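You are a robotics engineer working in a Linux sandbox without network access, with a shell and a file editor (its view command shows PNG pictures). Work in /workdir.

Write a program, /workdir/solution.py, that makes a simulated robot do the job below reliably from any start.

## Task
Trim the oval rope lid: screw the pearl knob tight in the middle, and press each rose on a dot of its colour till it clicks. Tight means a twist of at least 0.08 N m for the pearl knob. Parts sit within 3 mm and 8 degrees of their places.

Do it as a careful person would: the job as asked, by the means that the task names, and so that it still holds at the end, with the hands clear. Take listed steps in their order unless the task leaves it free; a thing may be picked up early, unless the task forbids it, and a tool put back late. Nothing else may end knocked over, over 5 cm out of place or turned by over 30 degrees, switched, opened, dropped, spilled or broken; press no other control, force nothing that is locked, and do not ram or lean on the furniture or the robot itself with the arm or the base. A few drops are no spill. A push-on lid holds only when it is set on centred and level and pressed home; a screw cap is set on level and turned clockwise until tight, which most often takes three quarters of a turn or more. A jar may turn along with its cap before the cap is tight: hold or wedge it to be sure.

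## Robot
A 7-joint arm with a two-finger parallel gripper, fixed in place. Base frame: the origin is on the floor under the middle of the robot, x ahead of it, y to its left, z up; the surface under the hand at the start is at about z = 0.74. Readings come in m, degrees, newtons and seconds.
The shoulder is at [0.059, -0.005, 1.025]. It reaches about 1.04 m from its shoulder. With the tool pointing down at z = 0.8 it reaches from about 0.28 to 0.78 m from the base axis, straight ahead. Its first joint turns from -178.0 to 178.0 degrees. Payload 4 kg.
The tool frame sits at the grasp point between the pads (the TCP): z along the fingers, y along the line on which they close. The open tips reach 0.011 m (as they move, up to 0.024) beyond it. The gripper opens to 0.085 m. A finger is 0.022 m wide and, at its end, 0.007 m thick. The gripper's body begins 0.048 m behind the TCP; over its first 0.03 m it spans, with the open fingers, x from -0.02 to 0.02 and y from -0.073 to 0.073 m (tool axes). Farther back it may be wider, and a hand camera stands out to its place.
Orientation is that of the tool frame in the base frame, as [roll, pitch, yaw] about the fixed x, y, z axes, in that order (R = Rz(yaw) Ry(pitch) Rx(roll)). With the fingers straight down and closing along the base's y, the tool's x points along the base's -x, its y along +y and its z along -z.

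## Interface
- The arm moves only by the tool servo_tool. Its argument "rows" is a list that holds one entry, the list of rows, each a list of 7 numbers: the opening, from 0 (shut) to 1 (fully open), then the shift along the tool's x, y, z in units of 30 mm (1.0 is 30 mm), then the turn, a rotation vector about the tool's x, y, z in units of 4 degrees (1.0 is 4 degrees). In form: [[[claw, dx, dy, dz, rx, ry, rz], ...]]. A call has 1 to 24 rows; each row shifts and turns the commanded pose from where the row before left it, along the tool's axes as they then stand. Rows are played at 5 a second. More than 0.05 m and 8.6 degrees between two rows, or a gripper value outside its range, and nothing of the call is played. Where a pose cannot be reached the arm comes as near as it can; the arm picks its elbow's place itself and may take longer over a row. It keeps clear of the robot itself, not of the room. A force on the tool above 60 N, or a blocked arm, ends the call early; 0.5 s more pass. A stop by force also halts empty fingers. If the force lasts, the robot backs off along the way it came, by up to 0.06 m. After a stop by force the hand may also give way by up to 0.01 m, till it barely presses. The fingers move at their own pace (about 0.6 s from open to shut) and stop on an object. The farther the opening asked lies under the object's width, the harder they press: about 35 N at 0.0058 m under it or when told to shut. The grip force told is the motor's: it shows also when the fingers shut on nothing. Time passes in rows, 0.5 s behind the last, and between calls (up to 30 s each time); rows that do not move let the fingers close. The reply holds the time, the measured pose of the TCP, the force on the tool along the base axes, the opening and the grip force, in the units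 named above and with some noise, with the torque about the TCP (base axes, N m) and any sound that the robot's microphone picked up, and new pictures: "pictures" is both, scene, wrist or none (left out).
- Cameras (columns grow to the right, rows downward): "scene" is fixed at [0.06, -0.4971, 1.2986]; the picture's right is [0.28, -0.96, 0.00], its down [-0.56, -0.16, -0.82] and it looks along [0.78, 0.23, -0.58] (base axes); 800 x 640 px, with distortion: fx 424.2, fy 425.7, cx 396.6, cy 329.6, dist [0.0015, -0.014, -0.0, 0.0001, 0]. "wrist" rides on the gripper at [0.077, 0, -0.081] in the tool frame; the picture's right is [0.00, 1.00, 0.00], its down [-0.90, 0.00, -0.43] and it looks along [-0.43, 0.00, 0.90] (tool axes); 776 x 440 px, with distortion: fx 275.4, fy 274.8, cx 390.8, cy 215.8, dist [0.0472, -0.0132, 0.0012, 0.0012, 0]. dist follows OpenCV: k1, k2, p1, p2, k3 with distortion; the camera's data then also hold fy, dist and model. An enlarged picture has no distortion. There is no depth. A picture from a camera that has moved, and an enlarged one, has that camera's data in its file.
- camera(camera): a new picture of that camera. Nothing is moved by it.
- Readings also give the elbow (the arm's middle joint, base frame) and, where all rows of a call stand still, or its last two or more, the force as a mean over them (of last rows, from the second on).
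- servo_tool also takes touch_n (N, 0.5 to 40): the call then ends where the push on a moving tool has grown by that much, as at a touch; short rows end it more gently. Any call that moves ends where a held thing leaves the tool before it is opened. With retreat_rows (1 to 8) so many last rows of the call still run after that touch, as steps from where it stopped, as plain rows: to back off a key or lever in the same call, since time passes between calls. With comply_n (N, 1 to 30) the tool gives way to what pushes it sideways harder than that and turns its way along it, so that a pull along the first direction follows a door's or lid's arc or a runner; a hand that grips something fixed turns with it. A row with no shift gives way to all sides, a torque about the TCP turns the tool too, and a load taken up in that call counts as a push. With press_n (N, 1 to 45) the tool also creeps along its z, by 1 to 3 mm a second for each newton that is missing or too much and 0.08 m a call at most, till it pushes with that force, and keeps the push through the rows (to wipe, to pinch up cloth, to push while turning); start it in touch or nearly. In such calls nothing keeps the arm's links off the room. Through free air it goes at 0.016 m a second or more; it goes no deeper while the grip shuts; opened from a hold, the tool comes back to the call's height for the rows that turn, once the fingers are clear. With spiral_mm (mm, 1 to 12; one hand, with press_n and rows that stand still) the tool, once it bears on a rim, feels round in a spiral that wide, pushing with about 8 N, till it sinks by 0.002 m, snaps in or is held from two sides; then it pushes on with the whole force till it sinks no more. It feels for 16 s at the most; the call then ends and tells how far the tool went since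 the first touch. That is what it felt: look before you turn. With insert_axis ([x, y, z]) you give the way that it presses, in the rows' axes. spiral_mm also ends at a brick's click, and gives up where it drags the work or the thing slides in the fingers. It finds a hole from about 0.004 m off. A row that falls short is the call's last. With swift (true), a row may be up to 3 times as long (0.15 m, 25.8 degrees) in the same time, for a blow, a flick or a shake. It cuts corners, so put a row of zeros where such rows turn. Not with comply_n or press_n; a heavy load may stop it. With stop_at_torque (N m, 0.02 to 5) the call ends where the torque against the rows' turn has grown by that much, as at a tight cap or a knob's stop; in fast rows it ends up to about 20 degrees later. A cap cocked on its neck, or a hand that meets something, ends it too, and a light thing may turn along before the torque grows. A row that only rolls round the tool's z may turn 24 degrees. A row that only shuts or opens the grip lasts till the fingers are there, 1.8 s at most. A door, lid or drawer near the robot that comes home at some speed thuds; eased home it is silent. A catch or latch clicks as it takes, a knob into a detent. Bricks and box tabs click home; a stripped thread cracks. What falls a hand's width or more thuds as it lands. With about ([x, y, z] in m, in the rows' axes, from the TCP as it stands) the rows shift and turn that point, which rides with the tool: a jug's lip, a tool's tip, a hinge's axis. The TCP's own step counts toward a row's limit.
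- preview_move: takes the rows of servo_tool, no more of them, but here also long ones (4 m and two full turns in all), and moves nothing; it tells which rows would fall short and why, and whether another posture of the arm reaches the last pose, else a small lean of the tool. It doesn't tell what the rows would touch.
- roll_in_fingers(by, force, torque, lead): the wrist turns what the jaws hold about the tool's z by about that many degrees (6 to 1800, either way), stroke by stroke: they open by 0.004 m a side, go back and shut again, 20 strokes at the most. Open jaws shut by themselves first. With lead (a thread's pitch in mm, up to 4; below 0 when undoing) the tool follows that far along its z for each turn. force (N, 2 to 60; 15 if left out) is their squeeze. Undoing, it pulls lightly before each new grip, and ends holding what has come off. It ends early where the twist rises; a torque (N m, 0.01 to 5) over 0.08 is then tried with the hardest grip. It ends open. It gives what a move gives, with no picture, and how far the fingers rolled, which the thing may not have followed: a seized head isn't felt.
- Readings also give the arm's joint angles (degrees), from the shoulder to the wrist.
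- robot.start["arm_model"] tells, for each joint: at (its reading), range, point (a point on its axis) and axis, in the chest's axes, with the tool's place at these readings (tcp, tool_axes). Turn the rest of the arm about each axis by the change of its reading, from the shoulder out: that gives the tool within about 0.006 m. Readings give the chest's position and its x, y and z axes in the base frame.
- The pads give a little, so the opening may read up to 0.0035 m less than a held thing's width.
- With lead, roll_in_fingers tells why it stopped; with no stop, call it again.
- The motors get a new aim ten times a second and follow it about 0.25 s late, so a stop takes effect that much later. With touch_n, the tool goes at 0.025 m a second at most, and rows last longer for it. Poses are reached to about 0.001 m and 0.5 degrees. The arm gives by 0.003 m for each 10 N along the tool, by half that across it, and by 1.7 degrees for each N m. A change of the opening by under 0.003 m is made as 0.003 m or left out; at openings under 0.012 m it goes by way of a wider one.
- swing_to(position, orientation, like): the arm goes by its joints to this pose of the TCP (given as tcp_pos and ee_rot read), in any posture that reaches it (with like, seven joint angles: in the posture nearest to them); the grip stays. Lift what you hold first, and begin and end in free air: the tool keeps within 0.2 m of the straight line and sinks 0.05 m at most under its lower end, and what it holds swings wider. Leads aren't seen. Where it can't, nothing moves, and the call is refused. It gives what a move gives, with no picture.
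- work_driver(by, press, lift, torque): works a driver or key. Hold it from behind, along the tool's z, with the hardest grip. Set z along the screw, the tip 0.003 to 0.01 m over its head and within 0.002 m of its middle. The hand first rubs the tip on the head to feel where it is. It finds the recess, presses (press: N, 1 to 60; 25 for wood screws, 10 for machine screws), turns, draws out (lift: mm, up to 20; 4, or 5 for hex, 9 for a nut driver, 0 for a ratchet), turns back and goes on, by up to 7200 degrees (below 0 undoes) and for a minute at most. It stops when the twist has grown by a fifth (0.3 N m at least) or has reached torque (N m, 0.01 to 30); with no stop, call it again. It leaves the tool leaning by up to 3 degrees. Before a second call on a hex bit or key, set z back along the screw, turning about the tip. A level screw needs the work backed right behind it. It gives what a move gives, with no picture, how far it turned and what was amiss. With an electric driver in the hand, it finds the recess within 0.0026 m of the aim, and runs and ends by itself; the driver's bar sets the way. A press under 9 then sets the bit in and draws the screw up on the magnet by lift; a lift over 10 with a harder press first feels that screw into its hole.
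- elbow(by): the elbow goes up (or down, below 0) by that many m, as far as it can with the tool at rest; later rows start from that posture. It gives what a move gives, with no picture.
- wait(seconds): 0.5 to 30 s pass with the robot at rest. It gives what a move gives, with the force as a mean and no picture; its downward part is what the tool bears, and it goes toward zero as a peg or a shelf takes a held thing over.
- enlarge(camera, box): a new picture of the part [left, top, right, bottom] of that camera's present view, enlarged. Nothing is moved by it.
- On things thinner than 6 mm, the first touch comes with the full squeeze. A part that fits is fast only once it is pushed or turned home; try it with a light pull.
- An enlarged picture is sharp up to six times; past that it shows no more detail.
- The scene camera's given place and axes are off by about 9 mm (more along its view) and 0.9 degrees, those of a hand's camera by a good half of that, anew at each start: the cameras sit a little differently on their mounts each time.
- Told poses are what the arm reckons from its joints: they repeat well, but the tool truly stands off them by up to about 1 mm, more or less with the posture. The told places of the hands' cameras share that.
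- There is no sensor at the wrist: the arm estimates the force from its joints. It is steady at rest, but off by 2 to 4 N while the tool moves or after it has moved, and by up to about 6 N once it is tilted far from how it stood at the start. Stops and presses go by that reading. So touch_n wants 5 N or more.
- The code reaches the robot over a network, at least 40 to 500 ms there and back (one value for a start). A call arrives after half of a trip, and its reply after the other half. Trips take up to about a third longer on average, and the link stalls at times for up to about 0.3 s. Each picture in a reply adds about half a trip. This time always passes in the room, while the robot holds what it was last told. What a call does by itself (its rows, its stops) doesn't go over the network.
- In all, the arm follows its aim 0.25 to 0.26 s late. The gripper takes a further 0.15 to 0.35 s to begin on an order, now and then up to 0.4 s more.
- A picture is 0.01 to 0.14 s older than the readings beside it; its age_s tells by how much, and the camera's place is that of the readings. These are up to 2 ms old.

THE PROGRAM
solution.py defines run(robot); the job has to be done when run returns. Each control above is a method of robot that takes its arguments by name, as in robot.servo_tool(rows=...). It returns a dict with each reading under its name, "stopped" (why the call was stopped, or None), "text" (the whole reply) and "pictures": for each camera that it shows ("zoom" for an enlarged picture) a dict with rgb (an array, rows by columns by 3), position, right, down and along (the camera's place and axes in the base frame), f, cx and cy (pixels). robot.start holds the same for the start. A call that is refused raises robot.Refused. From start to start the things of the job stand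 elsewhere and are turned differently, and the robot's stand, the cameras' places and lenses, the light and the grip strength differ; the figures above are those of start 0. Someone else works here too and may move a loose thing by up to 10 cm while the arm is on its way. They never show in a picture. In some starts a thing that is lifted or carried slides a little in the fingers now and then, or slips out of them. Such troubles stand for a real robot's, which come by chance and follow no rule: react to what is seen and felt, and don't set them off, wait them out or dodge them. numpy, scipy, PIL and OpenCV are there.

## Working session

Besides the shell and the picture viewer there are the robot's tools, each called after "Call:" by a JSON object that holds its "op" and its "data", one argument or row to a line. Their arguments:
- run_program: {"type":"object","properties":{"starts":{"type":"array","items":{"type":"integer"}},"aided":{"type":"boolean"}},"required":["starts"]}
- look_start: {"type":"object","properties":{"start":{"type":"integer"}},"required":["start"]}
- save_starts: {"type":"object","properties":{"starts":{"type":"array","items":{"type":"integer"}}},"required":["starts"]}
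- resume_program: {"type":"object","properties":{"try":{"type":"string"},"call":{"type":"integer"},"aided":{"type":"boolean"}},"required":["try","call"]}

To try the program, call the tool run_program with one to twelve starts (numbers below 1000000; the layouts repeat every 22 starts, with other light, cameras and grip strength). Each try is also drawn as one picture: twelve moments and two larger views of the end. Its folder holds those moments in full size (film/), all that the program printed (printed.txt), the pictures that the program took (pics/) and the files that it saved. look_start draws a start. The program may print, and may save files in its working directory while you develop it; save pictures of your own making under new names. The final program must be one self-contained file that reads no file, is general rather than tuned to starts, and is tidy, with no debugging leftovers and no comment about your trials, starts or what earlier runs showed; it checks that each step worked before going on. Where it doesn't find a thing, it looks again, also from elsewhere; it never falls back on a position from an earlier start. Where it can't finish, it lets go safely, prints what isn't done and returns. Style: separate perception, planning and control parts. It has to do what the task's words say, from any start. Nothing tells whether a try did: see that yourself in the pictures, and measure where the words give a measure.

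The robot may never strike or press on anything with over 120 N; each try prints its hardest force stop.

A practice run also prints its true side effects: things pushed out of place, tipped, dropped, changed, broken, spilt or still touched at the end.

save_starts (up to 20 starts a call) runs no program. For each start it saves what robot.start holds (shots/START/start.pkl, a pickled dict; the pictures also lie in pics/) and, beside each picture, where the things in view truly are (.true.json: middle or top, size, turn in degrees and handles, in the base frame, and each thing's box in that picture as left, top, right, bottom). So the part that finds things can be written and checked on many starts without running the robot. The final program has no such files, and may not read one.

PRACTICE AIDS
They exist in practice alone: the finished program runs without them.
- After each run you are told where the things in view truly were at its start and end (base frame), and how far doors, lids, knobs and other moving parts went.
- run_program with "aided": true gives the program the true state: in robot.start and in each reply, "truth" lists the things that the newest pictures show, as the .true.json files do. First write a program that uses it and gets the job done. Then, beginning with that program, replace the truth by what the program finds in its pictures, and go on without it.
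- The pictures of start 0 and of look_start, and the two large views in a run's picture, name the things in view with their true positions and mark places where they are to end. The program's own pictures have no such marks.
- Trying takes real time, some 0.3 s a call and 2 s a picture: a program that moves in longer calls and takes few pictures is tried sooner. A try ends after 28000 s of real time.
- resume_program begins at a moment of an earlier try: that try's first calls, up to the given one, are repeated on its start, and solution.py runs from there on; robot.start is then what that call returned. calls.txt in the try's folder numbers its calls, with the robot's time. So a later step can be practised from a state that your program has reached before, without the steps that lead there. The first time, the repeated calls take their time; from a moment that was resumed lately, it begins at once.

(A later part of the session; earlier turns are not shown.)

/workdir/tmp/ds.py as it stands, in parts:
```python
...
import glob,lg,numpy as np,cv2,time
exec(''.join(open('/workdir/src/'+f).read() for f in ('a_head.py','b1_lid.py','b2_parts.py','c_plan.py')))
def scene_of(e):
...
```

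```bash
cd /workdir; cat tmp/t2.py tmp/t3.py tmp/t4.py tmp/lg.py; ls runs | tail -30; ls runs/014_* | head -40
```

```text
from ds import *
R=[];ims=[]
for run in runs(*sys.argv[1:]):
    for e in entries(run):
        if e['name']!='enlarge' or 'line_up' not in e['tag']: continue
        v=view_of(e); sc=scene_of(e); tool=v.shot.tool
        part=min(sc.loose,key=lambda p:level_distance(p.head,tool.pos))
        T=[p for p in truth(e) if level_distance(p.head,part.head)<0.015]
        guess=replace(part,head=part.head+np.append(np.random.randn(2)*0.002,0)); sc.swap(part,guess)
        t=time.time(); pa=Patch(v,sc,guess,sc.parts(but=guess)); got=inspect_part(v,sc,guess); t=time.time()-t
        if not T or got is None:
            g=fit_resting([pa],sc,guess.kind,guess.head)
            print(run,e['n'],part.kind,'truth',bool(T),'got',got is not None,support([pa],g)); ims.append((9,show(v,pa,guess,[g],f'{run[4:]} {e["n"]}'))); continue
        err=(got.middle-T[0].middle)*1000; ang=angle_between(got.axis,T[0].axis); s=support([pa],got)
        R.append((part.kind+' '+T[0].stance,*err[:2],ang,s,t))
        ims.append((np.hypot(*err[:2])+ang/8+3*max(0,0.7-s),show(v,pa,guess,[got],f'{run[4:]} {e["n"]}\n{err[:2].round(1)} {ang:.0f} s{s:.2f}')))
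for k in sorted({r[0] for r in R}):
    a=np.array([r[1:] for r in R if r[0]==k]); print(k,len(a),'mean',a.mean(0).round(2),'std',a.std(0).round(2),'maxerr',np.hypot(a[:,0],a[:,1]).max().round(1),'maxang',a[:,2].max().round(),'minsup',a[:,3].min().round(2))
ims.sort(key=lambda t:-t[0]); lg.sheet([i[1] for i in ims[:25]],'/workdir/tmp/m.png',5,340)
from ds import *
import itertools
ims=[];E=[]
_fr=fit_resting
for run in runs(*sys.argv[1:]):
    P=entries(run); groups=[P[:3]]
    S=[e for e in P if 'search' in e['tag']]
    groups+=[S[i:i+2] for i in range(0,min(len(S),6),2)]
    for G in groups:
        sc=scene_of(G[0]); views=[view_of(e) for e in G]; t=time.time()
        C=candidates(views,sc,0.08); parts=find_parts(views,sc,0.08); t=time.time()-t
        T=[]
        for e in G:
            for p in truth(e):
                if all(level_distance(p.head,q.head)>0.005 for q in T+[sc.seated(i) for i in sc.fitted]): T.append(p)
        msg=[];sup=[]
        for p in parts:
            pa=[Patch(v,sc,p,[sc.seated(i) for i in sc.fitted]) for v in views]; s=support(pa,p); sup.append(s)
            q=min(T,key=lambda q:np.linalg.norm(q.middle-p.middle)); d=np.linalg.norm(q.middle-p.middle)*1000; a=angle_between(p.axis,q.axis)
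            E.append((d,a))
            if d>3.5 or a>8 or (q.kind=='knob')!=(p.kind=='knob') or s<0.5:
                msg.append(f'{p.kind} {p.stance} d{d:.0f} a{a:.0f} s{s:.2f}')
                for v,k in zip(views,pa):
                    if k.visible.mean()>0.3: ims.append(show(v,k,p,[p],f'{run[4:]} {G[0]["n"]} {p.kind}\n{p.stance} s{s:.2f}'))
        miss=[q.head.round(3) for q in T if all(level_distance(q.middle,p.middle)>0.01 for p in parts)]
        print(run,G[0]['n'],len(C),''.join(sorted(p.kind[0] for p in parts)),f'minsup {min(sup,default=0):.2f} t{t:.1f}',msg or '',miss or '')
print(np.percentile(E,[50,90],axis=0))
if ims: lg.sheet(ims[:30],'/workdir/tmp/m.png',5,340)
from ds import *
R=[];ims=[]
for run in runs(*sys.argv[1:]):
    P=entries(run); bias=None; rows=[]
    for e in P:
        if e['name']!='enlarge' or 'bring_onto' not in e['tag']: continue
        v=view_of(e); sc=scene_of(e); tool=v.shot.tool; c=tool.to_base(Part(*e['held']))
        T=min(truth(e),key=lambda p:np.linalg.norm(p.head-c.head))
        pa=[Patch(v,sc,c,sc.parts())]; F=turn_z(tool.yaw)
        a=best_fit(pa,lambda s:replace(c,head=c.head+F@[s[0],s[1],0]/1000),2)
        def var(s):
            ax=F@turn_y(4*s[2])@F.T@c.axis
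            return Part(c.kind,c.head+F@[s[0],s[1],0]/1000,ax)
        b=best_fit(pa,var,3)
        def var4(s): q=var(s); return replace(q,head=q.head+UP*s[3]/1000)
        d=best_fit(pa,var4,4)
        loc=lambda p,q:((p-q)@F*1000)
        pitch=lambda p:np.degrees(np.arcsin((p.axis@F)[0]))
        R.append((c.kind=='knob',*loc(a.sole,c.sole)[:2],*loc(b.sole,c.sole)[:2],pitch(b),*loc(d.sole,c.sole),pitch(d),support(pa,a)))
        ims.append((abs(pitch(b))/4+3*max(0,.6-R[-1][-1])+np.random.rand()*2,show(v,pa[0],c,[b],f"{run[4:]} {e['n']}\n{loc(b.sole,c.sole)[:2].round(1)} {pitch(b):.0f} s{R[-1][-1]:.2f}")))
R=np.array(R); np.set_printoptions(linewidth=200,suppress=True)
for k in (0,1):
    a=R[R[:,0]==k,1:]; print(k,len(a),'\n mean',a.mean(0).round(2),'\n std ',a.std(0).round(2),'\n min ',a.min(0).round(2),'\n max ',a.max(0).round(2))
ims.sort(key=lambda t:-t[0]); lg.sheet([i[1] for i in ims[:25]],'/workdir/tmp/m.png',5,340)
import sys,pickle,cv2,numpy as np
def load(run):
    L=pickle.load(open(f'/workdir/runs/{run}/log.pkl','rb'))
    for i,e in enumerate(L): e['n']=i+1; e['run']=run
    return L
def rgb(e): return cv2.imdecode(e['pic']['rgb'],1)
def sheet(ims,out,cols,w):
    t=[]
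    for im,txt in ims:
        im=cv2.resize(np.ascontiguousarray(im[...,::-1]),(w,int(im.shape[0]*w/im.shape[1])),interpolation=cv2.INTER_AREA)
        for k,l in enumerate(txt.split('\n')): cv2.putText(im,l,(4,14+15*k),0,0.45,(0,0,0),3); cv2.putText(im,l,(4,14+15*k),0,0.45,(0,255,255),1)
        t.append(im)
    rows=[]
    for i in range(0,len(t),cols):
        r=t[i:i+cols]; h=max(x.shape[0] for x in r)
        rows.append(np.hstack([np.pad(x,((0,h-x.shape[0]),(0,0),(0,0))) for x in r]+[np.zeros((h,w,3),np.uint8)]*(cols-len(r))))
    cv2.imwrite(out,np.vstack(rows))
if __name__=='__main__':
    ims=[]
    for a in sys.argv[3:]:
        run,ns=a.split(':'); L=load(run)
        sel=[e for e in L if 'pic' in e and (str(e['n']) in ns.split(',') or (not ns[0].isdigit() and ns in e['tag']+' '+e['name']))]
        ims+=[(rgb(e),f"{run} #{e['n']} yaw {e['tool'][1]:.0f} lean {e['tool'][2]:.0f}") for e in sel]
    sheet(ims,'/workdir/tmp/m.png',int(sys.argv[1]),int(sys.argv[2]))
004_start3
004_start5
005_start0
006_start9
007_start9
008_start9
009_start9
010_start9
011_start0
011_start1
012_start0
012_start1
013_start10
013_start11
013_start2
013_start3
013_start4
013_start5
013_start6
013_start7
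013_start8
013_start9
014_start24
014_start27
014_start30
014_start33
014_start45
014_start48
014_start51
014_start54
runs/014_start24:
calls.txt
film
film.png
log.pkl
pics
printed.txt
solution.py
trace.txt

runs/014_start27:
calls.txt
film
film.png
log.pkl
pics
printed.txt
solution.py
trace.txt

runs/014_start30:
calls.txt
film
film.png
log.pkl
pics
printed.txt
solution.py
trace.txt

runs/014_start33:
calls.txt
film
film.png
log.pkl
pics
printed.txt
solution.py
trace.txt
```

View /workdir/start0/pics/000_scene.png

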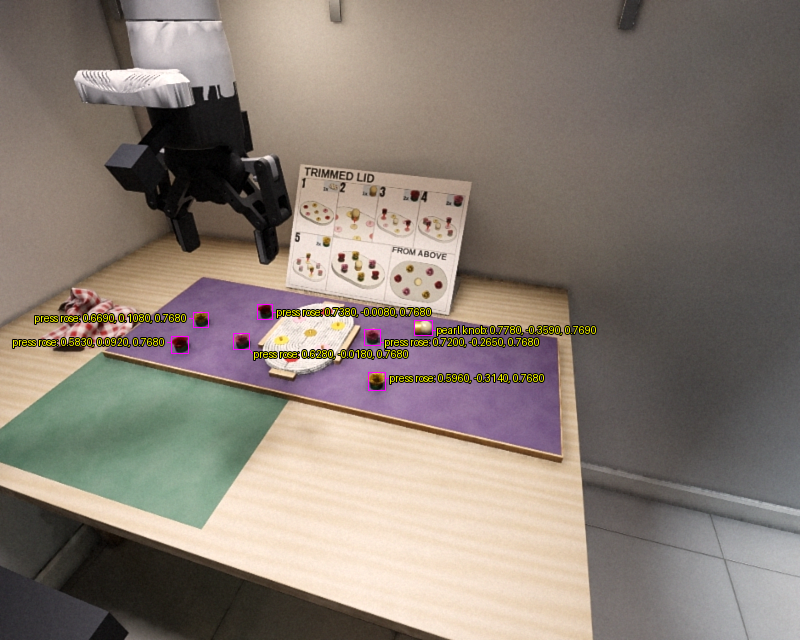

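```bash
cd /workdir/tmp; sed -i "s/'c_plan.py')/)/" ds.py; sed -i 's/0\.08)/0.01)/g' t3.py; (time python3 t2.py '012*' '013*' '014*') 2>&1 | tail -20; (time python3 t3.py '012*' '013*' '014*') 2>&1 | tail -50
```

```text
012_start0 77 red truth False got False -0.89026815
013_start6 46 red truth False got False 0.0
014_start30 155 yellow truth False got False 0.0
014_start51 57 red truth False got False 0.0
knob lying 31 mean [-0.11  0.76  1.38  0.81  0.18] std [0.87 1.08 0.82 0.08 0.01] maxerr 3.1 maxang 4.0 minsup 0.52
knob upright 22 mean [-1.    1.27  0.    0.88  0.17] std [0.9  0.85 0.   0.07 0.01] maxerr 3.5 maxang 0.0 minsup 0.57
pink upright 34 mean [-0.09  0.68  0.    0.86  0.17] std [0.82 0.74 0.   0.03 0.01] maxerr 2.5 maxang 0.0 minsup 0.73
red upright 37 mean [-0.24  0.64  0.    0.8   0.17] std [0.98 0.79 0.   0.05 0.01] maxerr 2.9 maxang 0.0 minsup 0.56
yellow upright 40 mean [-0.39  0.52  0.    0.8   0.17] std [0.85 0.78 0.   0.03 0.01] maxerr 2.4 maxang 0.0 minsup 0.71

real	0m32.823s
user	0m32.561s
sys	0m0.267s
012_start0 3 12 kpprryy minsup 0.67 t5.1  
012_start0 82 6 ppryy minsup 0.68 t1.8  
012_start1 3 11 kpprryy minsup 0.69 t4.4  
013_start10 3 12 kpprryy minsup 0.61 t4.8  
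013_start11 3 11 kpprryy minsup 0.62 t4.4  
013_start2 3 12 kpprryy minsup 0.68 t4.8  
013_start3 3 12 kpprryy minsup 0.65 t4.7  
013_start4 3 12 kpprryy minsup 0.62 t4.5  
013_start5 3 13 kpprryy minsup 0.70 t4.5  
013_start6 3 11 kpprryy minsup 0.68 t4.1 ['red upright d4 a0 s0.74'] 
013_start6 51 6 pprryy minsup 0.68 t1.7  
013_start7 3 10 kpprryy minsup 0.66 t4.2  
013_start8 3 13 kpprryy minsup 0.65 t4.7  
013_start9 3 12 kpprryy minsup 0.68 t4.6  
014_start24 3 12 kpprryy minsup 0.73 t4.8  
014_start24 61 9 pprryy minsup 0.66 t2.5  
014_start24 68 9 pprryy minsup 0.72 t2.5  
014_start24 75 9 pprryy minsup 0.72 t2.5  
014_start27 3 13 kpprryy minsup 0.70 t4.7  
014_start30 3 12 kpprryy minsup 0.69 t4.6  
014_start30 149 1 y minsup 0.73 t0.7  
014_start30 161 1 y minsup 0.75 t0.7  
014_start33 3 11 kpprryy minsup 0.67 t4.4 ['yellow upright d4 a0 s0.69'] 
014_start33 39 10 kpprryy minsup 0.57 t2.8 ['yellow upright d4 a0 s0.70'] 
014_start33 91 5 ppryy minsup 0.60 t1.7 ['yellow upright d4 a0 s0.70', 'red lying d1 a159 s0.60'] 
014_start33 99 5 ppryy minsup 0.59 t1.7 ['red lying d1 a159 s0.59'] 
014_start45 3 11 kpprryy minsup 0.69 t4.3  
014_start48 3 11 kpprryy minsup 0.67 t4.0  
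014_start51 3 11 kpprryy minsup 0.67 t3.9  
014_start51 62 6 pprryy minsup 0.67 t1.7  
014_start51 69 7 pprryy minsup 0.67 t1.9  
014_start54 3 12 kpprryy minsup 0.71 t4.5  
[[1.70325368 0.        ]
 [2.79066159 0.28968593]]

real	2m19.255s
user	2m18.787s
sys	0m0.263s
```

```bash
cd /workdir; cut -c1-260 runs/013_start5/trace.txt | head -90
```

```text
#1 t=7.6 learn_scene/unfold_to  p=[0.5847, 0.0005, 1.0004] F=[0.4, -1.4, 0.8] T=0.03 o=0.0853 g=0.1 q=[0, 16, 0, 102, 0, 37, 0] 
#2 t=8.7 learn_scene/shot_from/follow  p=[0.5858, -0.0003, 0.9994] F=[-0.4, -1.1, 0.8] T=-0.04 o=0.0853 g=0.1 q=[-1, 16, 0, 102, 0, 37, 0] 
#3 learn_scene/shot_from/photo camera
#4 t=12.5 learn_scene/shot_from/follow  p=[0.5843, 0.2862, 0.9994] F=[0.7, -1.5, 0.7] T=0.05 o=0.0853 g=0.1 q=[38, 28, 4, 84, 17, 48, -44] 
#5 learn_scene/shot_from/photo camera
#6 t=17.2 learn_scene/shot_from/follow  p=[0.5866, -0.1537, 1.0007] F=[0.5, 0.0, 1.4] T=0.04 o=0.0853 g=0.1 q=[-24, 20, -3, 96, -12, 41, 28] 
#7 learn_scene/shot_from/photo camera
#8 t=21.4 learn_scene/shot_from/follow  p=[0.6858, 0.107, 0.881] F=[-0.2, -0.8, 0.4] T=0.13 o=0.0853 g=0.0 q=[2, 54, -18, 54, 15, 74, 78] 
#9 learn_scene/shot_from/photo camera
#10 t=25.2 learn_scene/shot_from/follow  p=[0.6961, 0.1071, 0.8565] F=[-0.3, -0.1, 0.6] T=0.07 o=0.0853 g=0.0 q=[10, 47, 2, 72, -2, 49, 2] 
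#11 learn_scene/shot_from/photo camera
#12 t=29.0 learn_scene/shot_from/follow  p=[0.6856, 0.1069, 0.8814] F=[-0.1, -0.4, 0.5] T=0.05 o=0.0853 g=0.0 q=[18, 53, 22, 55, -18, 75, -75] 
#13 learn_scene/shot_from/photo camera
   found [('red', 'upright', [0.712, -0.034]), ('pink', 'upright', [0.831, -0.074]), ('yellow', 'upright', [0.658, 0.397]), ('red', 'upright', [0.575, 0.239]), ('pink', 'upright', [0.636, 0.221]), ('yellow', 'upright', [0.596, -0.081]), ('knob', 'lying', [0.78
#14 t=33.4 fit/line_up/set_opening  p=[0.6855, 0.107, 0.8813] F=[-0.1, -0.4, 0.3] T=0.05 o=0.0464 g=0.1 q=[18, 53, 22, 55, -18, 75, -75] ['mean force: [-0.14, -0.43, 0.34]']
#15 t=37.1 fit/line_up/travel/follow  p=[0.7826, -0.1111, 0.8232] F=[-0.7, -1.2, -0.2] T=0.12 o=0.0464 g=0.1 q=[-10, 64, 0, 41, -5, 66, 25] 
#16 fit/line_up/view/photo camera
#17 fit/line_up/view/photo enlarge
#18 t=40.6 fit/pick/follow  p=[0.7823, -0.1114, 0.8105] F=[0.1, -0.7, -0.1] T=0.09 o=0.0464 g=0.1 q=[-10, 65, 0, 42, -5, 64, 25] 
#19 t=42.9 fit/pick/feel_to {'touch_n': 9.0} p=[0.7824, -0.1112, 0.7828] F=[-0.3, -0.7, -0.3] T=0.19 o=0.0461 g=0.0 q=[-10, 66, 0, 43, -5, 61, 26] 
#20 t=44.2 fit/pick/grip/set_opening  p=[0.7821, -0.1109, 0.7833] F=[-0.7, -0.8, -0.1] T=0.26 o=0.0295 g=25.9 q=[-10, 66, 0, 43, -5, 61, 26] ['mean force: [-0.48, -0.75, -0.19]']
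#21 t=45.5 fit/pick/follow  p=[0.7818, -0.1111, 0.7952] F=[-0.5, -0.2, -0.2] T=0.01 o=0.0295 g=26.5 q=[-10, 65, 0, 43, -5, 62, 25] 
#22 t=48.7 fit/put_down/travel/follow  p=[0.6811, -0.1736, 0.7958] F=[0.5, -0.6, -0.2] T=0.01 o=0.0295 g=25.4 q=[-27, 64, -19, 50, 8, 71, 105] 
#23 t=50.4 fit/put_down/feel_to {'touch_n': 6.0} p=[0.6811, -0.1731, 0.7836] F=[-0.5, -0.1, 3.4] T=0.16 o=0.0295 g=26.3 q=[-27, 64, -19, 51, 8, 70, 105] 
#24 t=51.7 fit/put_down/let_go/set_opening  p=[0.6812, -0.1732, 0.781] F=[0.0, -0.3, 1.0] T=0.03 o=0.0461 g=0.1 q=[-27, 65, -19, 51, 8, 69, 105] ['mean force: [-0.32, -0.31, 1.94]']
#25 t=53.1 fit/put_down/let_go/follow  p=[0.6823, -0.1727, 0.8215] F=[0.0, -0.4, 0.1] T=0.11 o=0.0461 g=0.1 q=[-27, 62, -19, 49, 8, 74, 105] 
#26 t=58.8 fit/line_up/travel/follow  p=[0.6828, -0.162, 0.8346] F=[-0.1, -0.2, -0.5] T=0.0 o=0.0461 g=0.0 q=[-8, 57, 18, 55, -16, 70, -32] 
#27 t=62.6 fit/line_up/travel/follow  p=[0.6823, -0.1598, 0.8195] F=[-1.8, 0.2, 1.2] T=0.45 o=0.0461 g=0.0 q=[32, 79, 57, 63, 5, 60, -101] 
#28 fit/line_up/view/photo camera
#29 fit/line_up/view/photo enlarge
#30 t=64.5 fit/pick/follow  p=[0.6818, -0.1605, 0.8074] F=[-2.6, 0.1, 1.5] T=0.43 o=0.0461 g=0.0 q=[32, 80, 56, 63, 4, 60, -102] 
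#31 t=66.8 fit/pick/feel_to {'touch_n': 9.0} p=[0.6822, -0.1617, 0.7794] F=[-1.7, 0.5, 1.4] T=0.36 o=0.0461 g=0.0 q=[32, 83, 56, 62, 4, 59, -103] 
#32 t=68.0 fit/pick/grip/set_opening  p=[0.6823, -0.1618, 0.7792] F=[-1.8, 0.5, 1.5] T=0.37 o=0.0295 g=26.8 q=[32, 83, 56, 62, 4, 59, -103] ['mean force: [-1.79, 0.52, 1.52]']
#33 t=69.3 fit/pick/follow  p=[0.6824, -0.1614, 0.7917] F=[-0.7, -0.5, 0.1] T=0.19 o=0.0295 g=26.2 q=[32, 81, 56, 62, 4, 60, -102] 
#34 t=72.8 fit/put_down/travel/follow  p=[0.6809, -0.1796, 0.8012] F=[1.0, -2.1, 0.7] T=0.13 o=0.0295 g=26.7 q=[-25, 71, 9, 35, -33, 90, -55] 
#35 t=74.5 fit/put_down/feel_to {'touch_n': 6.0} p=[0.6817, -0.1799, 0.7873] F=[-0.6, 0.2, 3.4] T=0.26 o=0.0295 g=26.9 q=[-25, 72, 9, 35, -33, 89, -55] 
#36 t=75.8 fit/put_down/let_go/set_opening  p=[0.6808, -0.1797, 0.7865] F=[1.3, -0.3, 0.3] T=0.29 o=0.0461 g=0.1 q=[-25, 72, 9, 35, -33, 88, -55] ['mean force: [0.58, -0.57, 1.15]']
#37 t=77.1 fit/put_down/let_go/follow  p=[0.6818, -0.1798, 0.8269] F=[-0.1, -0.5, 0.9] T=-0.03 o=0.0461 g=0.0 q=[-25, 70, 9, 33, -33, 92, -57] 
#38 t=81.0 fit/line_up/travel/follow  p=[0.6822, -0.1709, 0.8221] F=[-0.7, 0.3, 0.8] T=0.17 o=0.0461 g=0.1 q=[-11, 57, 11, 55, -10, 68, 11] 
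#39 fit/line_up/view/photo camera
#40 fit/line_up/view/photo enlarge
#41 t=82.8 fit/pick/follow  p=[0.682, -0.1707, 0.8102] F=[-0.5, -0.3, 1.2] T=0.09 o=0.0461 g=0.1 q=[-11, 58, 11, 56, -10, 66, 11] 
#42 t=85.1 fit/pick/feel_to {'touch_n': 9.0} p=[0.6817, -0.1712, 0.7814] F=[-0.9, 1.1, 0.5] T=0.0 o=0.0461 g=0.0 q=[-11, 60, 10, 57, -10, 63, 11] 
#43 t=86.3 fit/pick/grip/set_opening  p=[0.6818, -0.1712, 0.7818] F=[-0.8, 1.2, 0.9] T=0.06 o=0.0295 g=25.7 q=[-11, 60, 10, 57, -10, 63, 11] ['mean force: [-0.87, 1.11, 0.73]']
#44 t=87.6 fit/pick/follow  p=[0.6823, -0.1712, 0.7938] F=[-0.4, 0.3, -0.3] T=0.0 o=0.0295 g=25.5 q=[-11, 59, 11, 57, -10, 65, 11] 
#45 t=91.2 fit/screw_knob/bring_onto_peg/travel/follow  p=[0.6915, 0.1091, 0.8386] F=[0.3, -0.7, 0.0] T=-0.05 o=0.0295 g=26.1 q=[12, 56, 7, 56, -6, 69, 4] 
#46 fit/screw_knob/bring_onto_peg/view/photo camera
#47 fit/screw_knob/bring_onto_peg/view/photo enlarge
   held off [-0.7 -0.9 -0.3] tilt 1
   dot 0 [-0.9 -0.5  0. ]
#48 t=93.3 fit/screw_knob/bring_onto_peg/follow  p=[0.6907, 0.1091, 0.813] F=[-0.1, 0.2, -0.8] T=-0.06 o=0.0295 g=26.8 q=[12, 57, 6, 57, -6, 66, 4] 
#49 t=95.6 fit/screw_knob/bring_onto_peg/feel_to {'touch_n': 6.0} p=[0.691, 0.1092, 0.8048] F=[0.1, 0.1, 1.0] T=0.04 o=0.0295 g=26.0 q=[12, 58, 6, 58, -6, 65, 4] ["stopped in row 8: the force on the tool changed by as much as was asked; the commanded pose now 
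   gap [0.6 0.8 6.7]
#50 t=102.8 fit/screw_knob/press {'press_n': 6, 'spiral_mm': 4} p=[0.69, 0.1091, 0.8046] F=[1.6, 0.7, -0.1] T=0.03 o=0.0295 g=26.4 q=[12, 57, 6, 59, -6, 63, 3] ['mean force: [-0.92, 0.29, 6.21]', 'the tool went since the first touch: [-0.001, 0.0001, 0.0]', 's
   spiral [-0.4  0.7  6.5]
#51 t=167.0 fit/screw_knob {'by': 900} p=[0.6899, 0.1104, 0.8047] F=[-0.7, -0.6, 1.0] T=0.06 o=0.0428 g=0.1 q=[25, 60, 37, 60, -34, 69, -162] ['mean force: [-0.45, -0.9, 0.56]', 'fingers rolled: 900.0', 'strokes: 6']
#52 t=226.8 fit/screw_knob {'by': 900} p=[0.6892, 0.1103, 0.8037] F=[-1.0, -0.8, 1.2] T=0.01 o=0.0436 g=0.1 q=[24, 61, 36, 59, -34, 69, -162] ['mean force: [-1.01, -1.0, 1.15]', 'fingers rolled: 720.0', 'strokes: 5']
#53 t=290.3 fit/screw_knob {'by': 900} p=[0.6895, 0.1095, 0.8036] F=[-0.8, 0.4, 0.3] T=-0.05 o=0.0436 g=0.2 q=[9, 58, -2, 58, 1, 64, -7] ['mean force: [-0.82, 0.43, 0.4]', 'fingers rolled: 541.0', 'strokes: 6', 'stopped: the twist at the wrist rose to the torq
#54 t=291.8 fit/screw_knob/follow  p=[0.6899, 0.1098, 0.8433] F=[0.0, 0.2, 0.5] T=0.01 o=0.0436 g=0.1 q=[9, 55, -2, 55, 1, 70, -8] 
#55 t=292.9 fit/line_up/set_opening  p=[0.69, 0.1098, 0.8433] F=[0.0, 0.3, 0.5] T=0.0 o=0.0475 g=0.0 q=[9, 56, -2, 55, 1, 70, -8] ['mean force: [-0.02, 0.27, 0.45]']
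#56 t=295.6 fit/line_up/travel/follow  p=[0.7103, -0.0342, 0.823] F=[-0.4, -0.7, 0.8] T=0.06 o=0.0475 g=0.2 q=[-4, 50, -2, 72, 1, 46, 3] 
#57 fit/line_up/view/photo camera
#58 fit/line_up/view/photo enlarge
#59 t=297.4 fit/pick/follow  p=[0.7104, -0.0341, 0.8112] F=[-0.5, -1.3, 1.4] T=0.05 o=0.0475 g=0.0 q=[-4, 51, -2, 73, 1, 44, 3] 
#60 t=299.6 fit/pick/feel_to {'touch_n': 9.0} p=[0.7111, -0.0341, 0.7825] F=[0.4, -0.9, 0.4] T=0.06 o=0.0475 g=0.1 q=[-4, 54, -2, 74, 1, 41, 3] 
#61 t=301.1 fit/pick/grip/set_opening  p=[0.7112, -0.0342, 0.7832] F=[0.6, -1.0, 0.9] T=0.07 o=0.031 g=27.0 q=[-4, 53, -2, 74, 1, 41, 3] ['mean force: [0.46, -0.91, 0.68]']
#62 t=302.4 fit/pick/follow  p=[0.7106, -0.0337, 0.7949] F=[-0.7, -1.7, 0.3] T=0.0 o=0.031 g=26.9 q=[-4, 52, -2, 74, 1, 42, 3] 
#63 t=304.7 fit/press_rose/bring_onto_peg/travel/follow  p=[0.771, 0.1091, 0.8394] F=[-0.5, -0.4, 0.8] T=0.01 o=0.031 g=26.9 q=[8, 59, -2, 50, 2, 59, -1] 
#64 fit/press_rose/bring_onto_peg/view/photo camera
#65 fit/press_rose/bring_onto_peg/view/photo enlarge
   held off [ 0.2 -1.2  0.4] tilt 0
   dot 1 [-0.4 -1.8  0. ]
#66 t=306.8 fit/press_rose/bring_onto_peg/follow  p=[0.7704, 0.106, 0.8145] F=[-0.6, 0.5, 1.4] T=-0.03 o=0.031 g=27.6 q=[7, 60, -2, 52, 2, 56, 0] 
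#67 t=309.3 fit/press_rose/bring_onto_peg/feel_to {'touch_n': 6.0} p=[0.7706, 0.1069, 0.8003] F=[-0.6, -0.2, 5.0] T=-0.01 o=0.031 g=26.7 q=[8, 61, -2, 53, 2, 54, -1] 
   gap [0.1 0.5 0.8]
#68 t=311.2 fit/press_rose/press {'press_n': 15} p=[0.7711, 0.1071, 0.8001] F=[-5.3, -0.4, 15.2] T=-0.01 o=0.031 g=27.0 q=[8, 61, -2, 53, 2, 54, 0] ['mean force: [-4.02, -0.23, 12.78]']
#69 t=313.1 fit/press_rose/press {'press_n': 25} p=[0.7714, 0.1075, 0.7994] F=[-11.5, -2.6, 24.9] T=0.01 o=0.031 g=26.6 q=[8, 61, -2, 54, 2, 53, 0] ['mean force: [-10.09, -2.12, 22.26]', 'heard: snap']
   pressed 45 ['heard: snap'] [ 0.9  1.1 -0.1]
#70 t=315.0 fit/press_rose/press {'press_n': 1} p=[0.7715, 0.1074, 0.7994] F=[1.9, 0.5, 0.5] T=0.0 o=0.031 g=26.7 q=[8, 61, -2, 53, 2, 54, 0] ['mean force: [-1.17, -0.61, 5.93]']
#71 t=316.3 fit/press_rose/let_go/set_opening  p=[0.7708, 0.1066, 0.7991] F=[-0.7, -1.1, 0.4] T=0.15 o=0.0472 g=0.1 q=[7, 61, -2, 53, 2, 54, 0] ['mean force: [0.27, -0.4, 0.72]']
#72 t=317.7 fit/press_rose/let_go/follow  p=[0.7701, 0.1056, 0.8393] F=[-0.3, -0.4, 0.5] T=0.06 o=0.0472 g=0.2 q=[7, 58, -2, 52, 2, 58, 0] 
#73 t=318.6 fit/line_up/set_opening  p=[0.7701, 0.1056, 0.8389] F=[-0.4, -0.4, 0.5] T=0.07 o=0.0472 g=0.0 q=[7, 58, -2, 52, 2, 58, 0] ['mean force: [-0.32, -0.39, 0.52]']
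#74 t=322.1 fit/line_up/travel/follow  p=[0.5723, 0.2368, 0.8237] F=[-0.1, -0.4, 0.5] T=0.01 o=0.0472 g=0.0 q=[16, 42, -12, 92, 8, 35, 11] 
#75 fit/line_up/view/photo camera
#76 fit/line_up/view/photo enlarge
#77 t=323.9 fit/pick/follow  p=[0.5727, 0.2363, 0.811] F=[0.6, -0.4, 1.6] T=0.17 o=0.0472 g=0.1 q=[16, 43, -11, 93, 8, 33, 11] 
#78 t=326.1 fit/pick/feel_to {'touch_n': 9.0} p=[0.5723, 0.236, 0.784] F=[0.0, -1.3, -0.1] T=0.14 o=0.0472 g=0.0 q=[16, 46, -10, 94, 8, 30, 10] 
#79 t=327.4 fit/pick/grip/set_opening  p=[0.5726, 0.2363, 0.7843] F=[0.3, -1.5, 2.0] T=0.14 o=0.0302 g=26.9 q=[16, 45, -10, 94, 8, 30, 10] ['mean force: [0.22, -1.19, 1.43]']
#80 t=328.7 fit/pick/follow  p=[0.5722, 0.2364, 0.7956] F=[0.3, 0.2, -0.5] T=-0.12 o=0.0299 g=26.5 q=[16, 44, -11, 94, 8, 31, 11] 
#81 t=331.0 fit/press_rose/bring_onto_peg/travel/follow  p=[0.6025, 0.1047, 0.8415] F=[-0.4, -0.2, -0.7] T=-0.15 o=0.0299 g=26.8 q=[9, 38, -2, 95, 2, 36, -1] 
```

```bash
cd /workdir; for r in 005_start0 006_start9 007_start9 008_start9 009_start9 010_start9; do echo "== $r"; grep -iE "torque|twist|rolled|crack" runs/$r/printed.txt | cut -c1-240 | tail -12; done; cat runs/01[234]*/trace.txt | grep spiral_mm | sed 's/.*tool went since//' | sed 's/\[[^]]*\]//' | sort | uniq -c | cut -c1-300
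```

```text
== 005_start0
== 006_start9
roll t 59.4 [0.6996, -0.0435, 0.7957] [178.1, 2.0, -24.3] F [1.6, 0.3, -1.6] T [-0.02, 0.4, 0.22] o 0.0128 0.0 ['mean force: [1.22, 0.05, -1.73]', 'fingers rolled: 2.0', 'strokes: 2', 'stopped: the twist at the wrist rose to the torque aske
roll t 90.0 [0.6891, -0.0405, 0.7984] [178.2, -1.1, -85.0] F [1.0, 1.8, -0.5] T [-0.28, 0.13, 0.15] o 0.0128 0.1 ['mean force: [1.03, 1.71, -0.64]', 'fingers rolled: 161.0', 'strokes: 4', 'stopped: the twist at the wrist rose to the torque 
roll t 144.1 [0.689, -0.04, 0.7987] [177.8, 0.5, -37.8] F [2.1, 0.9, 0.7] T [-0.15, 0.27, 0.17] o 0.0128 0.2 ['mean force: [2.22, 1.06, 0.6]', 'fingers rolled: 288.0', 'strokes: 7', 'stopped: it turns too hard, or the strokes slip, at about
== 007_start9
roll t 109.5 [0.6897, -0.0412, 0.7964] [-179.7, 0.2, -78.1] F [-0.1, 1.1, -0.9] T [-0.13, 0.14, 0.17] o 0.0128 0.0 ['mean force: [-0.08, 1.01, -0.7]', 'fingers rolled: 617.0', 'strokes: 6']
roll t 186.8 [0.69, -0.04, 0.7984] [-179.6, 0.2, 97.3] F [0.1, 0.8, -0.5] T [-0.17, -0.12, 0.18] o 0.0128 0.1 ['mean force: [0.14, 0.84, -0.4]', 'fingers rolled: 533.0', 'strokes: 8', 'stopped: the twist at the wrist rose to the torque aske
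roll t 223.0 [0.6894, -0.0408, 0.7988] [179.8, 0.2, -47.0] F [0.5, 1.8, -0.6] T [-0.17, 0.01, 0.08] o 0.0128 0.1 ['mean force: [0.29, 1.73, -0.53]', 'fingers rolled: 312.0', 'strokes: 4', 'stopped: the twist at the wrist rose to the torque 
== 008_start9
roll t 96.6 [0.6883, -0.0406, 0.8038] [-179.9, 0.0, 179.7] F [1.4, 1.1, 1.3] T [-0.25, 0.33, 0.05] o 0.0432 0.0 ['mean force: [1.38, 1.07, 1.4]', 'fingers rolled: 720.0', 'strokes: 5']
roll t 156.8 [0.6888, -0.0407, 0.8041] [179.3, 0.0, 179.5] F [0.6, 1.7, 0.1] T [-0.18, 0.17, 0.1] o 0.0423 0.1 ['mean force: [0.69, 1.49, 0.27]', 'fingers rolled: 720.0', 'strokes: 5']
roll t 227.6 [0.6886, -0.0404, 0.8063] [-179.5, 0.4, -120.4] F [1.2, 0.8, -1.0] T [-0.11, 0.27, 0.1] o 0.0423 0.0 ['mean force: [1.0, 1.0, -1.04]', 'fingers rolled: 682.0', 'strokes: 6', 'stopped: the twist at the wrist rose to the torque a
== 009_start9
== 010_start9
     21  the first touch: ', 'heard: snap', 'stopped in row 4: it sank and bears again, or is held from two sides; the commanded pose is now the measured one']
     22  the first touch: ', 'stopped in row 4: it sank and bears again, or is held from two sides; the commanded pose is now the measured one']
     24  the first touch: ']
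```

```bash
cd /workdir; cat runs/01[234]*/trace.txt | grep -A3 "^   gap" | grep -E "gap|spiral" | sed -E 's/ p=.*q=\[[^]]*\]//' | cut -c1-220 | grep -B1 "press_rose/press" | head -50; cat runs/01[234]*/trace.txt | grep "held off" | awk '{print $NF}' | sort -n | uniq -c
```

```text
   gap [ 0.3 -0.4  7.6]
#99 t=389.2 fit/press_rose/press {'press_n': 10, 'spiral_mm': 5} ['mean force: [-0.25, 0.48, 7.9]', 'the tool went since the first touch: [0.0007, 0.0055, -0.0064]', 'stopped in row 4: it sank and bears again, or is held
--
   gap [-0.2 -0.3  6.4]
#136 t=454.3 fit/press_rose/press {'press_n': 10, 'spiral_mm': 5} ['mean force: [0.52, 2.0, 5.95]', 'the tool went since the first touch: [0.001, 0.0005, -0.005]', 'stopped in row 4: it sank and bears again, or is held f
--
   gap [-0.3  0.2  5.3]
#69 t=326.7 fit/press_rose/press {'press_n': 10, 'spiral_mm': 5} ['mean force: [-3.42, 0.28, 7.24]', 'the tool went since the first touch: [-0.0015, -0.0003, -0.0055]', 'heard: snap', 'stopped in row 4: it sank and bears
   gap [ 0.2 -0.   6. ]
#86 t=356.7 fit/press_rose/press {'press_n': 10, 'spiral_mm': 5} ['mean force: [-0.96, 1.2, 6.78]', 'the tool went since the first touch: [-0.0009, -0.0006, -0.0046]', 'stopped in row 4: it sank and bears again, or is he
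   gap [ 1.  -1.   6.9]
#103 t=388.7 fit/press_rose/press {'press_n': 10, 'spiral_mm': 5} ['mean force: [-0.3, -0.55, 7.77]', 'the tool went since the first touch: [-0.0007, -0.0017, -0.007]', 'heard: snap', 'stopped in row 4: it sank and bears
   gap [0.3 0.2 5.6]
#119 t=423.1 fit/press_rose/press {'press_n': 10, 'spiral_mm': 5} ['mean force: [-2.17, -0.16, 8.52]', 'the tool went since the first touch: [-0.0029, -0.0013, -0.0043]', 'stopped in row 4: it sank and bears again, or is
--
   gap [-0.2  0.3  6.1]
#68 t=305.5 fit/press_rose/press {'press_n': 10, 'spiral_mm': 5} ['mean force: [-3.01, -0.85, 8.8]', 'the tool went since the first touch: [0.0003, -0.0003, -0.006]', 'heard: snap', 'stopped in row 4: it sank and bears a
   gap [ 0.6 -0.2  6.9]
#85 t=333.9 fit/press_rose/press {'press_n': 10, 'spiral_mm': 5} ['mean force: [-1.15, 0.45, 6.87]', 'the tool went since the first touch: [-0.0016, 0.0003, -0.0054]', 'stopped in row 4: it sank and bears again, or is he
   gap [-0.6 -0.3  5.3]
#104 t=360.6 fit/press_rose/press {'press_n': 10, 'spiral_mm': 5} ['mean force: [-1.97, -0.38, 5.63]', 'the tool went since the first touch: [-0.0009, 0.0005, -0.0055]', 'heard: snap', 'stopped in row 4: it sank and bear
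--
   gap [0.4 0.4 6.7]
#139 t=413.4 fit/press_rose/press {'press_n': 10, 'spiral_mm': 5} ['mean force: [-1.85, -0.87, 7.95]', 'the tool went since the first touch: [-0.0016, -0.0002, -0.0065]', 'heard: snap', 'stopped in row 4: it sank and bea
   gap [ 0.4 -0.1  5.4]
#156 t=438.0 fit/press_rose/press {'press_n': 10, 'spiral_mm': 5} ['mean force: [-1.65, -0.88, 5.94]', 'the tool went since the first touch: [-0.0005, -0.0001, -0.0055]', 'heard: snap', 'stopped in row 4: it sank and bea
--
   gap [ 0.6 -0.3  4.5]
#110 t=397.0 fit/press_rose/press {'press_n': 10, 'spiral_mm': 5} ['mean force: [0.3, 0.09, 8.86]', 'the tool went since the first touch: [0.0011, 0.0002, -0.0003]']
--
   gap [ 1.8 -0.8  7.5]
#159 t=478.5 fit/press_rose/press {'press_n': 10, 'spiral_mm': 5} ['mean force: [-0.86, -0.73, 7.65]', 'the tool went since the first touch: [-0.0047, -0.001, -0.0065]', 'stopped in row 4: it sank and bears again, or is 
--
   gap [0.4 0.1 7.6]
#161 t=473.4 fit/press_rose/press {'press_n': 10, 'spiral_mm': 5} ['mean force: [-1.67, -1.64, 8.17]', 'the tool went since the first touch: [0.004, 0.0017, -0.0064]', 'stopped in row 4: it sank and bears again, or is he
--
   gap [ 1.1 -0.1  6. ]
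#75 t=342.2 fit/press_rose/press {'press_n': 10, 'spiral_mm': 5} ['mean force: [0.49, -0.02, 6.8]', 'the tool went since the first touch: [0.0006, 0.0012, -0.0002]']
--
   gap [0.7 0.9 4.7]
#159 t=480.7 fit/press_rose/press {'press_n': 10, 'spiral_mm': 5} ['mean force: [2.35, 0.28, 6.3]', 'the tool went since the first touch: [-0.0014, 0.0, 0.0]']
--
   gap [-0.3  0.1  6. ]
#56 t=295.8 fit/press_rose/press {'press_n': 10, 'spiral_mm': 5} ['mean force: [-3.01, -1.35, 6.78]', 'the tool went since the first touch: [-0.0017, -0.0004, -0.006]', 'heard: snap', 'stopped in row 4: it sank and bears
   gap [-0.4 -0.3  5.3]
#73 t=321.6 fit/press_rose/press {'press_n': 10, 'spiral_mm': 5} ['mean force: [-4.46, -1.54, 6.73]', 'the tool went since the first touch: [-0.0008, -0.0001, -0.0054]', 'heard: snap', 'stopped in row 4: it sank and bear
   gap [-0.2 -0.2  5.8]
#90 t=359.1 fit/press_rose/press {'press_n': 10, 'spiral_mm': 5} ['mean force: [-3.05, 0.37, 8.43]', 'the tool went since the first touch: [-0.0035, 0.0006, -0.0048]']
--
   gap [-0.  -0.7  5.7]
     89 0
     32 1
      1 2
      1 6
```

```bash
cd /workdir; grep -H -B2 -A5 -E "press_rose/press.*spiral_mm.*first touch: \[[^]]*, (-0\.000[0-9]|0\.0)\]" runs/01[234]*/trace.txt | sed -E 's/ T=.*q=\[[^]]*\]//; s/runs.//; s/.trace.txt//; s/fit.press_rose.//' | cut -c1-230 | head -40; cat runs/01[234]*/trace.txt | grep "pressed" | sed 's/.*snap..//' | tr -d '[]' | awk '{print $3}' | sort -n | uniq -c | tr '\n' ';'; cat runs/01[234]*/trace.txt | grep snap | grep -o "press_n': [0-9]*" | sort | uniq -c
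```

```text
013_start11-#109 t=379.5 bring_onto_peg/feel_to {'touch_n': 6.0} p=[0.6474, -0.1849, 0.804] F=[0.7, -0.9, -0.4] ["stopped in row 9: the force on the tool changed by as much as was asked; the commanded pose now lies on the row's li
013_start11-   gap [ 0.6 -0.3  4.5]
013_start11:#110 t=397.0 press {'press_n': 10, 'spiral_mm': 5} p=[0.6483, -0.1847, 0.8] F=[-0.1, -4.5, 12.6] ['mean force: [0.3, 0.09, 8.86]', 'the tool went since the first touch: [0.0011, 0.0002, -0.0003]']
013_start11-#111 t=398.9 press {'press_n': 15} p=[0.6484, -0.1854, 0.7992] F=[-1.0, -5.0, 13.2] ['mean force: [-0.69, -4.2, 13.59]', 'heard: snap']
013_start11-   pressed 45 ['heard: snap'] [ 1.6 -0.8 -0.3]
013_start11-#112 t=400.8 press {'press_n': 1} p=[0.6485, -0.1854, 0.7993] F=[3.5, -6.4, 1.5] ['mean force: [3.22, -6.22, 2.71]']
013_start11-#113 t=402.5 let_go/set_opening  p=[0.6485, -0.1855, 0.7992] F=[1.0, -0.7, 0.7] ['mean force: [1.11, -0.69, 0.78]']
013_start11-#114 t=403.8 let_go/follow  p=[0.6474, -0.1802, 0.8375] F=[-0.5, 0.6, -0.2] 
--
013_start3-#74 t=324.8 bring_onto_peg/feel_to {'touch_n': 6.0} p=[0.6053, -0.0911, 0.8076] F=[2.5, -0.9, -2.3] ["stopped in row 9: the force on the tool changed by as much as was asked; the commanded pose now lies on the row's lin
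013_start3-   gap [ 1.1 -0.1  6. ]
013_start3:#75 t=342.2 press {'press_n': 10, 'spiral_mm': 5} p=[0.6061, -0.0898, 0.8024] F=[-9.6, -5.5, 7.4] ['mean force: [0.49, -0.02, 6.8]', 'the tool went since the first touch: [0.0006, 0.0012, -0.0002]']
013_start3-#76 t=344.1 press {'press_n': 15} p=[0.6062, -0.0903, 0.8014] F=[-10.7, -6.0, 13.3] ['mean force: [-11.02, -5.44, 13.76]', 'heard: snap']
013_start3-   pressed 45 ['heard: snap'] [ 2.   0.7 -0.2]
013_start3-#77 t=345.9 press {'press_n': 1} p=[0.6064, -0.089, 0.8017] F=[-4.3, -4.0, 0.4] ['mean force: [-5.21, -4.85, 2.29]']
013_start3-#78 t=347.6 let_go/set_opening  p=[0.6063, -0.0891, 0.8016] F=[0.2, -0.5, -2.1] ['mean force: [-0.06, -0.57, -1.88]']
013_start3-#79 t=348.8 let_go/follow  p=[0.6089, -0.085, 0.8405] F=[0.8, -0.6, -1.3] 
--
013_start3-#158 t=463.1 bring_onto_peg/feel_to {'touch_n': 6.0} p=[0.647, -0.0461, 0.804] F=[4.0, -2.0, -2.1] ["stopped in row 9: the force on the tool changed by as much as was asked; the commanded pose now lies on the row's line
013_start3-   gap [0.7 0.9 4.7]
013_start3:#159 t=480.7 press {'press_n': 10, 'spiral_mm': 5} p=[0.6456, -0.0462, 0.8001] F=[11.9, -5.3, 4.1] ['mean force: [2.35, 0.28, 6.3]', 'the tool went since the first touch: [-0.0014, 0.0, 0.0]']
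013_start3-#160 t=482.6 press {'press_n': 15} p=[0.6462, -0.0463, 0.799] F=[9.9, -5.9, 13.5] ['mean force: [9.45, -5.27, 12.22]', 'heard: snap']
013_start3-   pressed 45 ['heard: snap'] [-0.1  0.7 -0.3]
013_start3-#161 t=484.4 press {'press_n': 1} p=[0.6462, -0.0463, 0.7991] F=[14.7, -6.1, 0.0] ['mean force: [13.85, -6.04, 2.16]']
013_start3-#162 t=486.7 let_go/set_opening  p=[0.6463, -0.0463, 0.7991] F=[1.1, -0.3, -1.9] ['mean force: [1.46, -0.45, -1.62]']
013_start3-#163 t=488.2 let_go/follow  p=[0.6388, -0.0416, 0.8338] F=[1.1, -3.1, -0.5] 
--
013_start4-#143 t=439.1 bring_onto_peg/feel_to {'touch_n': 6.0} p=[0.6475, 0.1539, 0.8046] F=[-1.5, 0.4, 0.4] ["stopped in row 9: the force on the tool changed by as much as was asked; the commanded pose now lies on the row's line
013_start4-   gap [-0.3  0.1  4.9]
013_start4:#144 t=456.5 press {'press_n': 10, 'spiral_mm': 5} p=[0.6475, 0.1543, 0.8006] F=[-5.9, -2.9, 11.3] ['mean force: [-2.13, -0.55, 8.35]', 'the tool went since the first touch: [-0.0013, 0.0005, -0.0001]']
013_start4-#145 t=458.3 press {'press_n': 15} p=[0.6478, 0.1544, 0.8005] F=[-6.6, -3.5, 15.1] ['mean force: [-6.61, -3.44, 14.35]']
013_start4-#146 t=460.1 press {'press_n': 25} p=[0.6475, 0.1542, 0.7995] F=[-11.5, -4.9, 24.4] ['mean force: [-11.2, -4.63, 22.92]', 'heard: snap']
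013_start4-   pressed 45 ['heard: snap'] [-0.3  0.4 -0.2]
013_start4-#147 t=461.9 press {'press_n': 1} p=[0.648, 0.1545, 0.8001] F=[-2.1, -2.3, 0.0] ['mean force: [-3.67, -2.68, 4.5]']
013_start4-#148 t=463.1 let_go/set_opening  p=[0.6481, 0.1547, 0.8003] F=[-1.0, -0.6, 2.5] ['mean force: [-1.27, -1.21, 1.59]']
--
013_start7-#162 t=458.6 bring_onto_peg/feel_to {'touch_n': 6.0} p=[0.6458, 0.0033, 0.8024] F=[-0.7, 0.0, 0.5] ["stopped in row 9: the force on the tool changed by as much as was asked; the commanded pose now lies on the row's line
013_start7-   gap [-0.4  0.1  4.5]
013_start7:#163 t=475.9 press {'press_n': 10, 'spiral_mm': 5} p=[0.6442, 0.004, 0.7986] F=[-0.8, 0.2, 9.9] ['mean force: [-0.79, 1.46, 8.48]', 'the tool went since the first touch: [-0.0018, 0.0005, -0.0001]']
013_start7-#164 t=477.7 press {'press_n': 15} p=[0.6448, 0.0036, 0.7986] F=[-2.0, -0.2, 14.1] ['mean force: [-1.69, 0.17, 14.1]']
      1 -2.3;      1 -0.8;      1 -0.7;      5 -0.6;      5 -0.5;     12 -0.4;     13 -0.3;     25 -0.2;     21 -0.1;      5 -0.;     10 0.;      1 0.1;      1 0.2;      1 0.6;      1 0.8;     21 press_n': 10
     16 press_n': 15
     64 press_n': 25
```

```bash
cd /workdir; for r in 009_start9 010_start9; do echo "== $r"; cat runs/$r/printed.txt | cut -c1-260 | tail -14; done; tail -25 runs/010_start9/solution.py
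```

```text
== 009_start9
move [ 0.6886 -0.0404  0.8   ] err mm [0.5 0.4 2.3] deg [-5.0e-02 -5.5e-01 -8.5e+01] F [-0.7, 0.0, 0.0] t 232.0 o 0.0455 ['out of reach, approached as far as the arm can: row 13 (row 13: joint 7 at its end (1 is at the shoulder); short by 0.0 m and 7.0 degrees
move [ 0.6886 -0.0404  0.8   ] err mm [ 0.5 -0.1  2.5] deg [ -0.18  -0.47 -95.  ] F [-0.8, 0.1, 0.4] t 233.0 o 0.0452 ['out of reach, approached as far as the arm can: row 1 (row 1: joint 7 at its end (1 is at the shoulder); short by 0.0 m and 8.0 degrees)']
[0.03, -0.06, 0.02]
free [(145.0, 0.1), (145.0, 0.05), (145.0, 0.16)]
grip 0.02 0.0293 35.1 [0.5, 2.7, -1.0] None
[(144.5, 0.12), (144.4, 0.11), (144.4, 0.11), (144.4, 0.13), (144.3, 0.14), (144.3, 0.17), (144.3, 0.17), (144.3, 0.18), (144.3, 0.18), (144.3, 0.21), (144.3, 0.19), (144.1, 0.23), (144.1, 0.24), (144.1, 0.24), (144.1, 0.25), (143.9, 0.24), (143.8, 0.24), (143
  TRUE [0.683, -0.031, 0.792] -14.0 1 [0.773, 0.811]
== 010_start9
move [ 0.6886 -0.0404  0.8   ] err mm [ 0.4  0.  -0.1] deg [-0.  -0.2 -0.1] F [-0.6, 1.0, 1.1] t 232.1 o 0.0455 []
move [ 0.6886 -0.0404  0.8   ] err mm [ 0.2  0.  -0.5] deg [-0.  -0.1 -0.3] F [-1.0, 1.1, -1.2] t 234.4 o 0.0455 []
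move [ 0.6886 -0.0404  0.8   ] err mm [-0.1 -0.8 -0.5] deg [ 0.1 -0.1 -0.2] F [0.6, 1.8, -1.0] t 235.6 o 0.0455 []
[-0.23, 0.17, 0.02]
free [(48.4, 0.01), (46.0, 0.06), (44.0, 0.04)]
grip 0.02 0.0296 34.5 [0.8, 0.0, -0.3] None
[(42.4, 0.24), (41.0, 0.48), (39.0, 0.43), (37.2, 0.61), (35.2, 0.75), (33.2, 0.71), (31.2, 0.62), (29.4, 0.69), (27.1, 0.68), (25.1, 0.52), (22.9, 0.52), (21.4, 0.63), (19.0, 0.59), (17.0, 0.62), (15.0, 0.59), (12.7, 0.41), (10.8, 0.6), (9.1, 0.51), (7.1, 0.6
  TRUE [0.689, -0.04, 0.79] -18.0 0 [0.771, 0.808]

def extra(r):
    skip=('t:','tcp_pos','ee_rot','wrist_f','wrist_t','opening','gripper_f','joint','elbow','chest')
    return [l for l in r['text'].split('\n') if not l.startswith(skip)]
def show(tag,r):
    print(tag,'t',r['t'],r['tcp_pos'],r['ee_rot'],'F',r['wrist_force'],'T',r['wrist_torque'],'o',r['opening'],r['gripper_force'],extra(r))
def home(a,k,p=(0.6,0,1.0),R=None):
    R=tool(0,20) if R is None else R
    a.r=a.robot.swing_to(position=list(p),orientation=rpy(R),like=list(k.ik(np.array(p),R))); a.cmd=(np.array(p,float),R)
def tr(a,name,near=None):
    r=a.robot.camera(camera='scene')
    for t in truth(r,name):
        if near is None or np.linalg.norm(np.array(t['centre'][:2])-near[:2])<0.04: print('  TRUE',t['centre'],t['yaw'],t['tilt'],t['foot_top_z'])
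def run(robot):
    a=Arm(robot); Z=lambda z:np.array([0,0,z]); a.grip=0.045/0.085
    p,R=a.cmd
    a.move([0.6886,-0.0404,0.80],tool(0)); a.move([0.6886,-0.0404,0.80],tool(60)); a.move([0.6886,-0.0404,0.80],tool(50)); print(a.r['wrist_torque'])
    out=[]
    for i in range(3):
        r=robot.servo_tool(rows=[[[a.grip,0,0,0,0,0,0.5],[a.grip,0,0,0,0,0,0],[a.grip,0,0,0,0,0,0]]]); out.append((r['ee_rot'][2],r['wrist_torque'][2]))
    print('free',out); out=[]
    a.setgrip(0.02)
    for i in range(40):
        r=robot.servo_tool(rows=[[[a.grip,0,0,0,0,0,0.5],[a.grip,0,0,0,0,0,0],[a.grip,0,0,0,0,0,0]]]); out.append((r['ee_rot'][2],r['wrist_torque'][2],*extra(r)[1:]))
    print(out); tr(a,'pearl knob')
```

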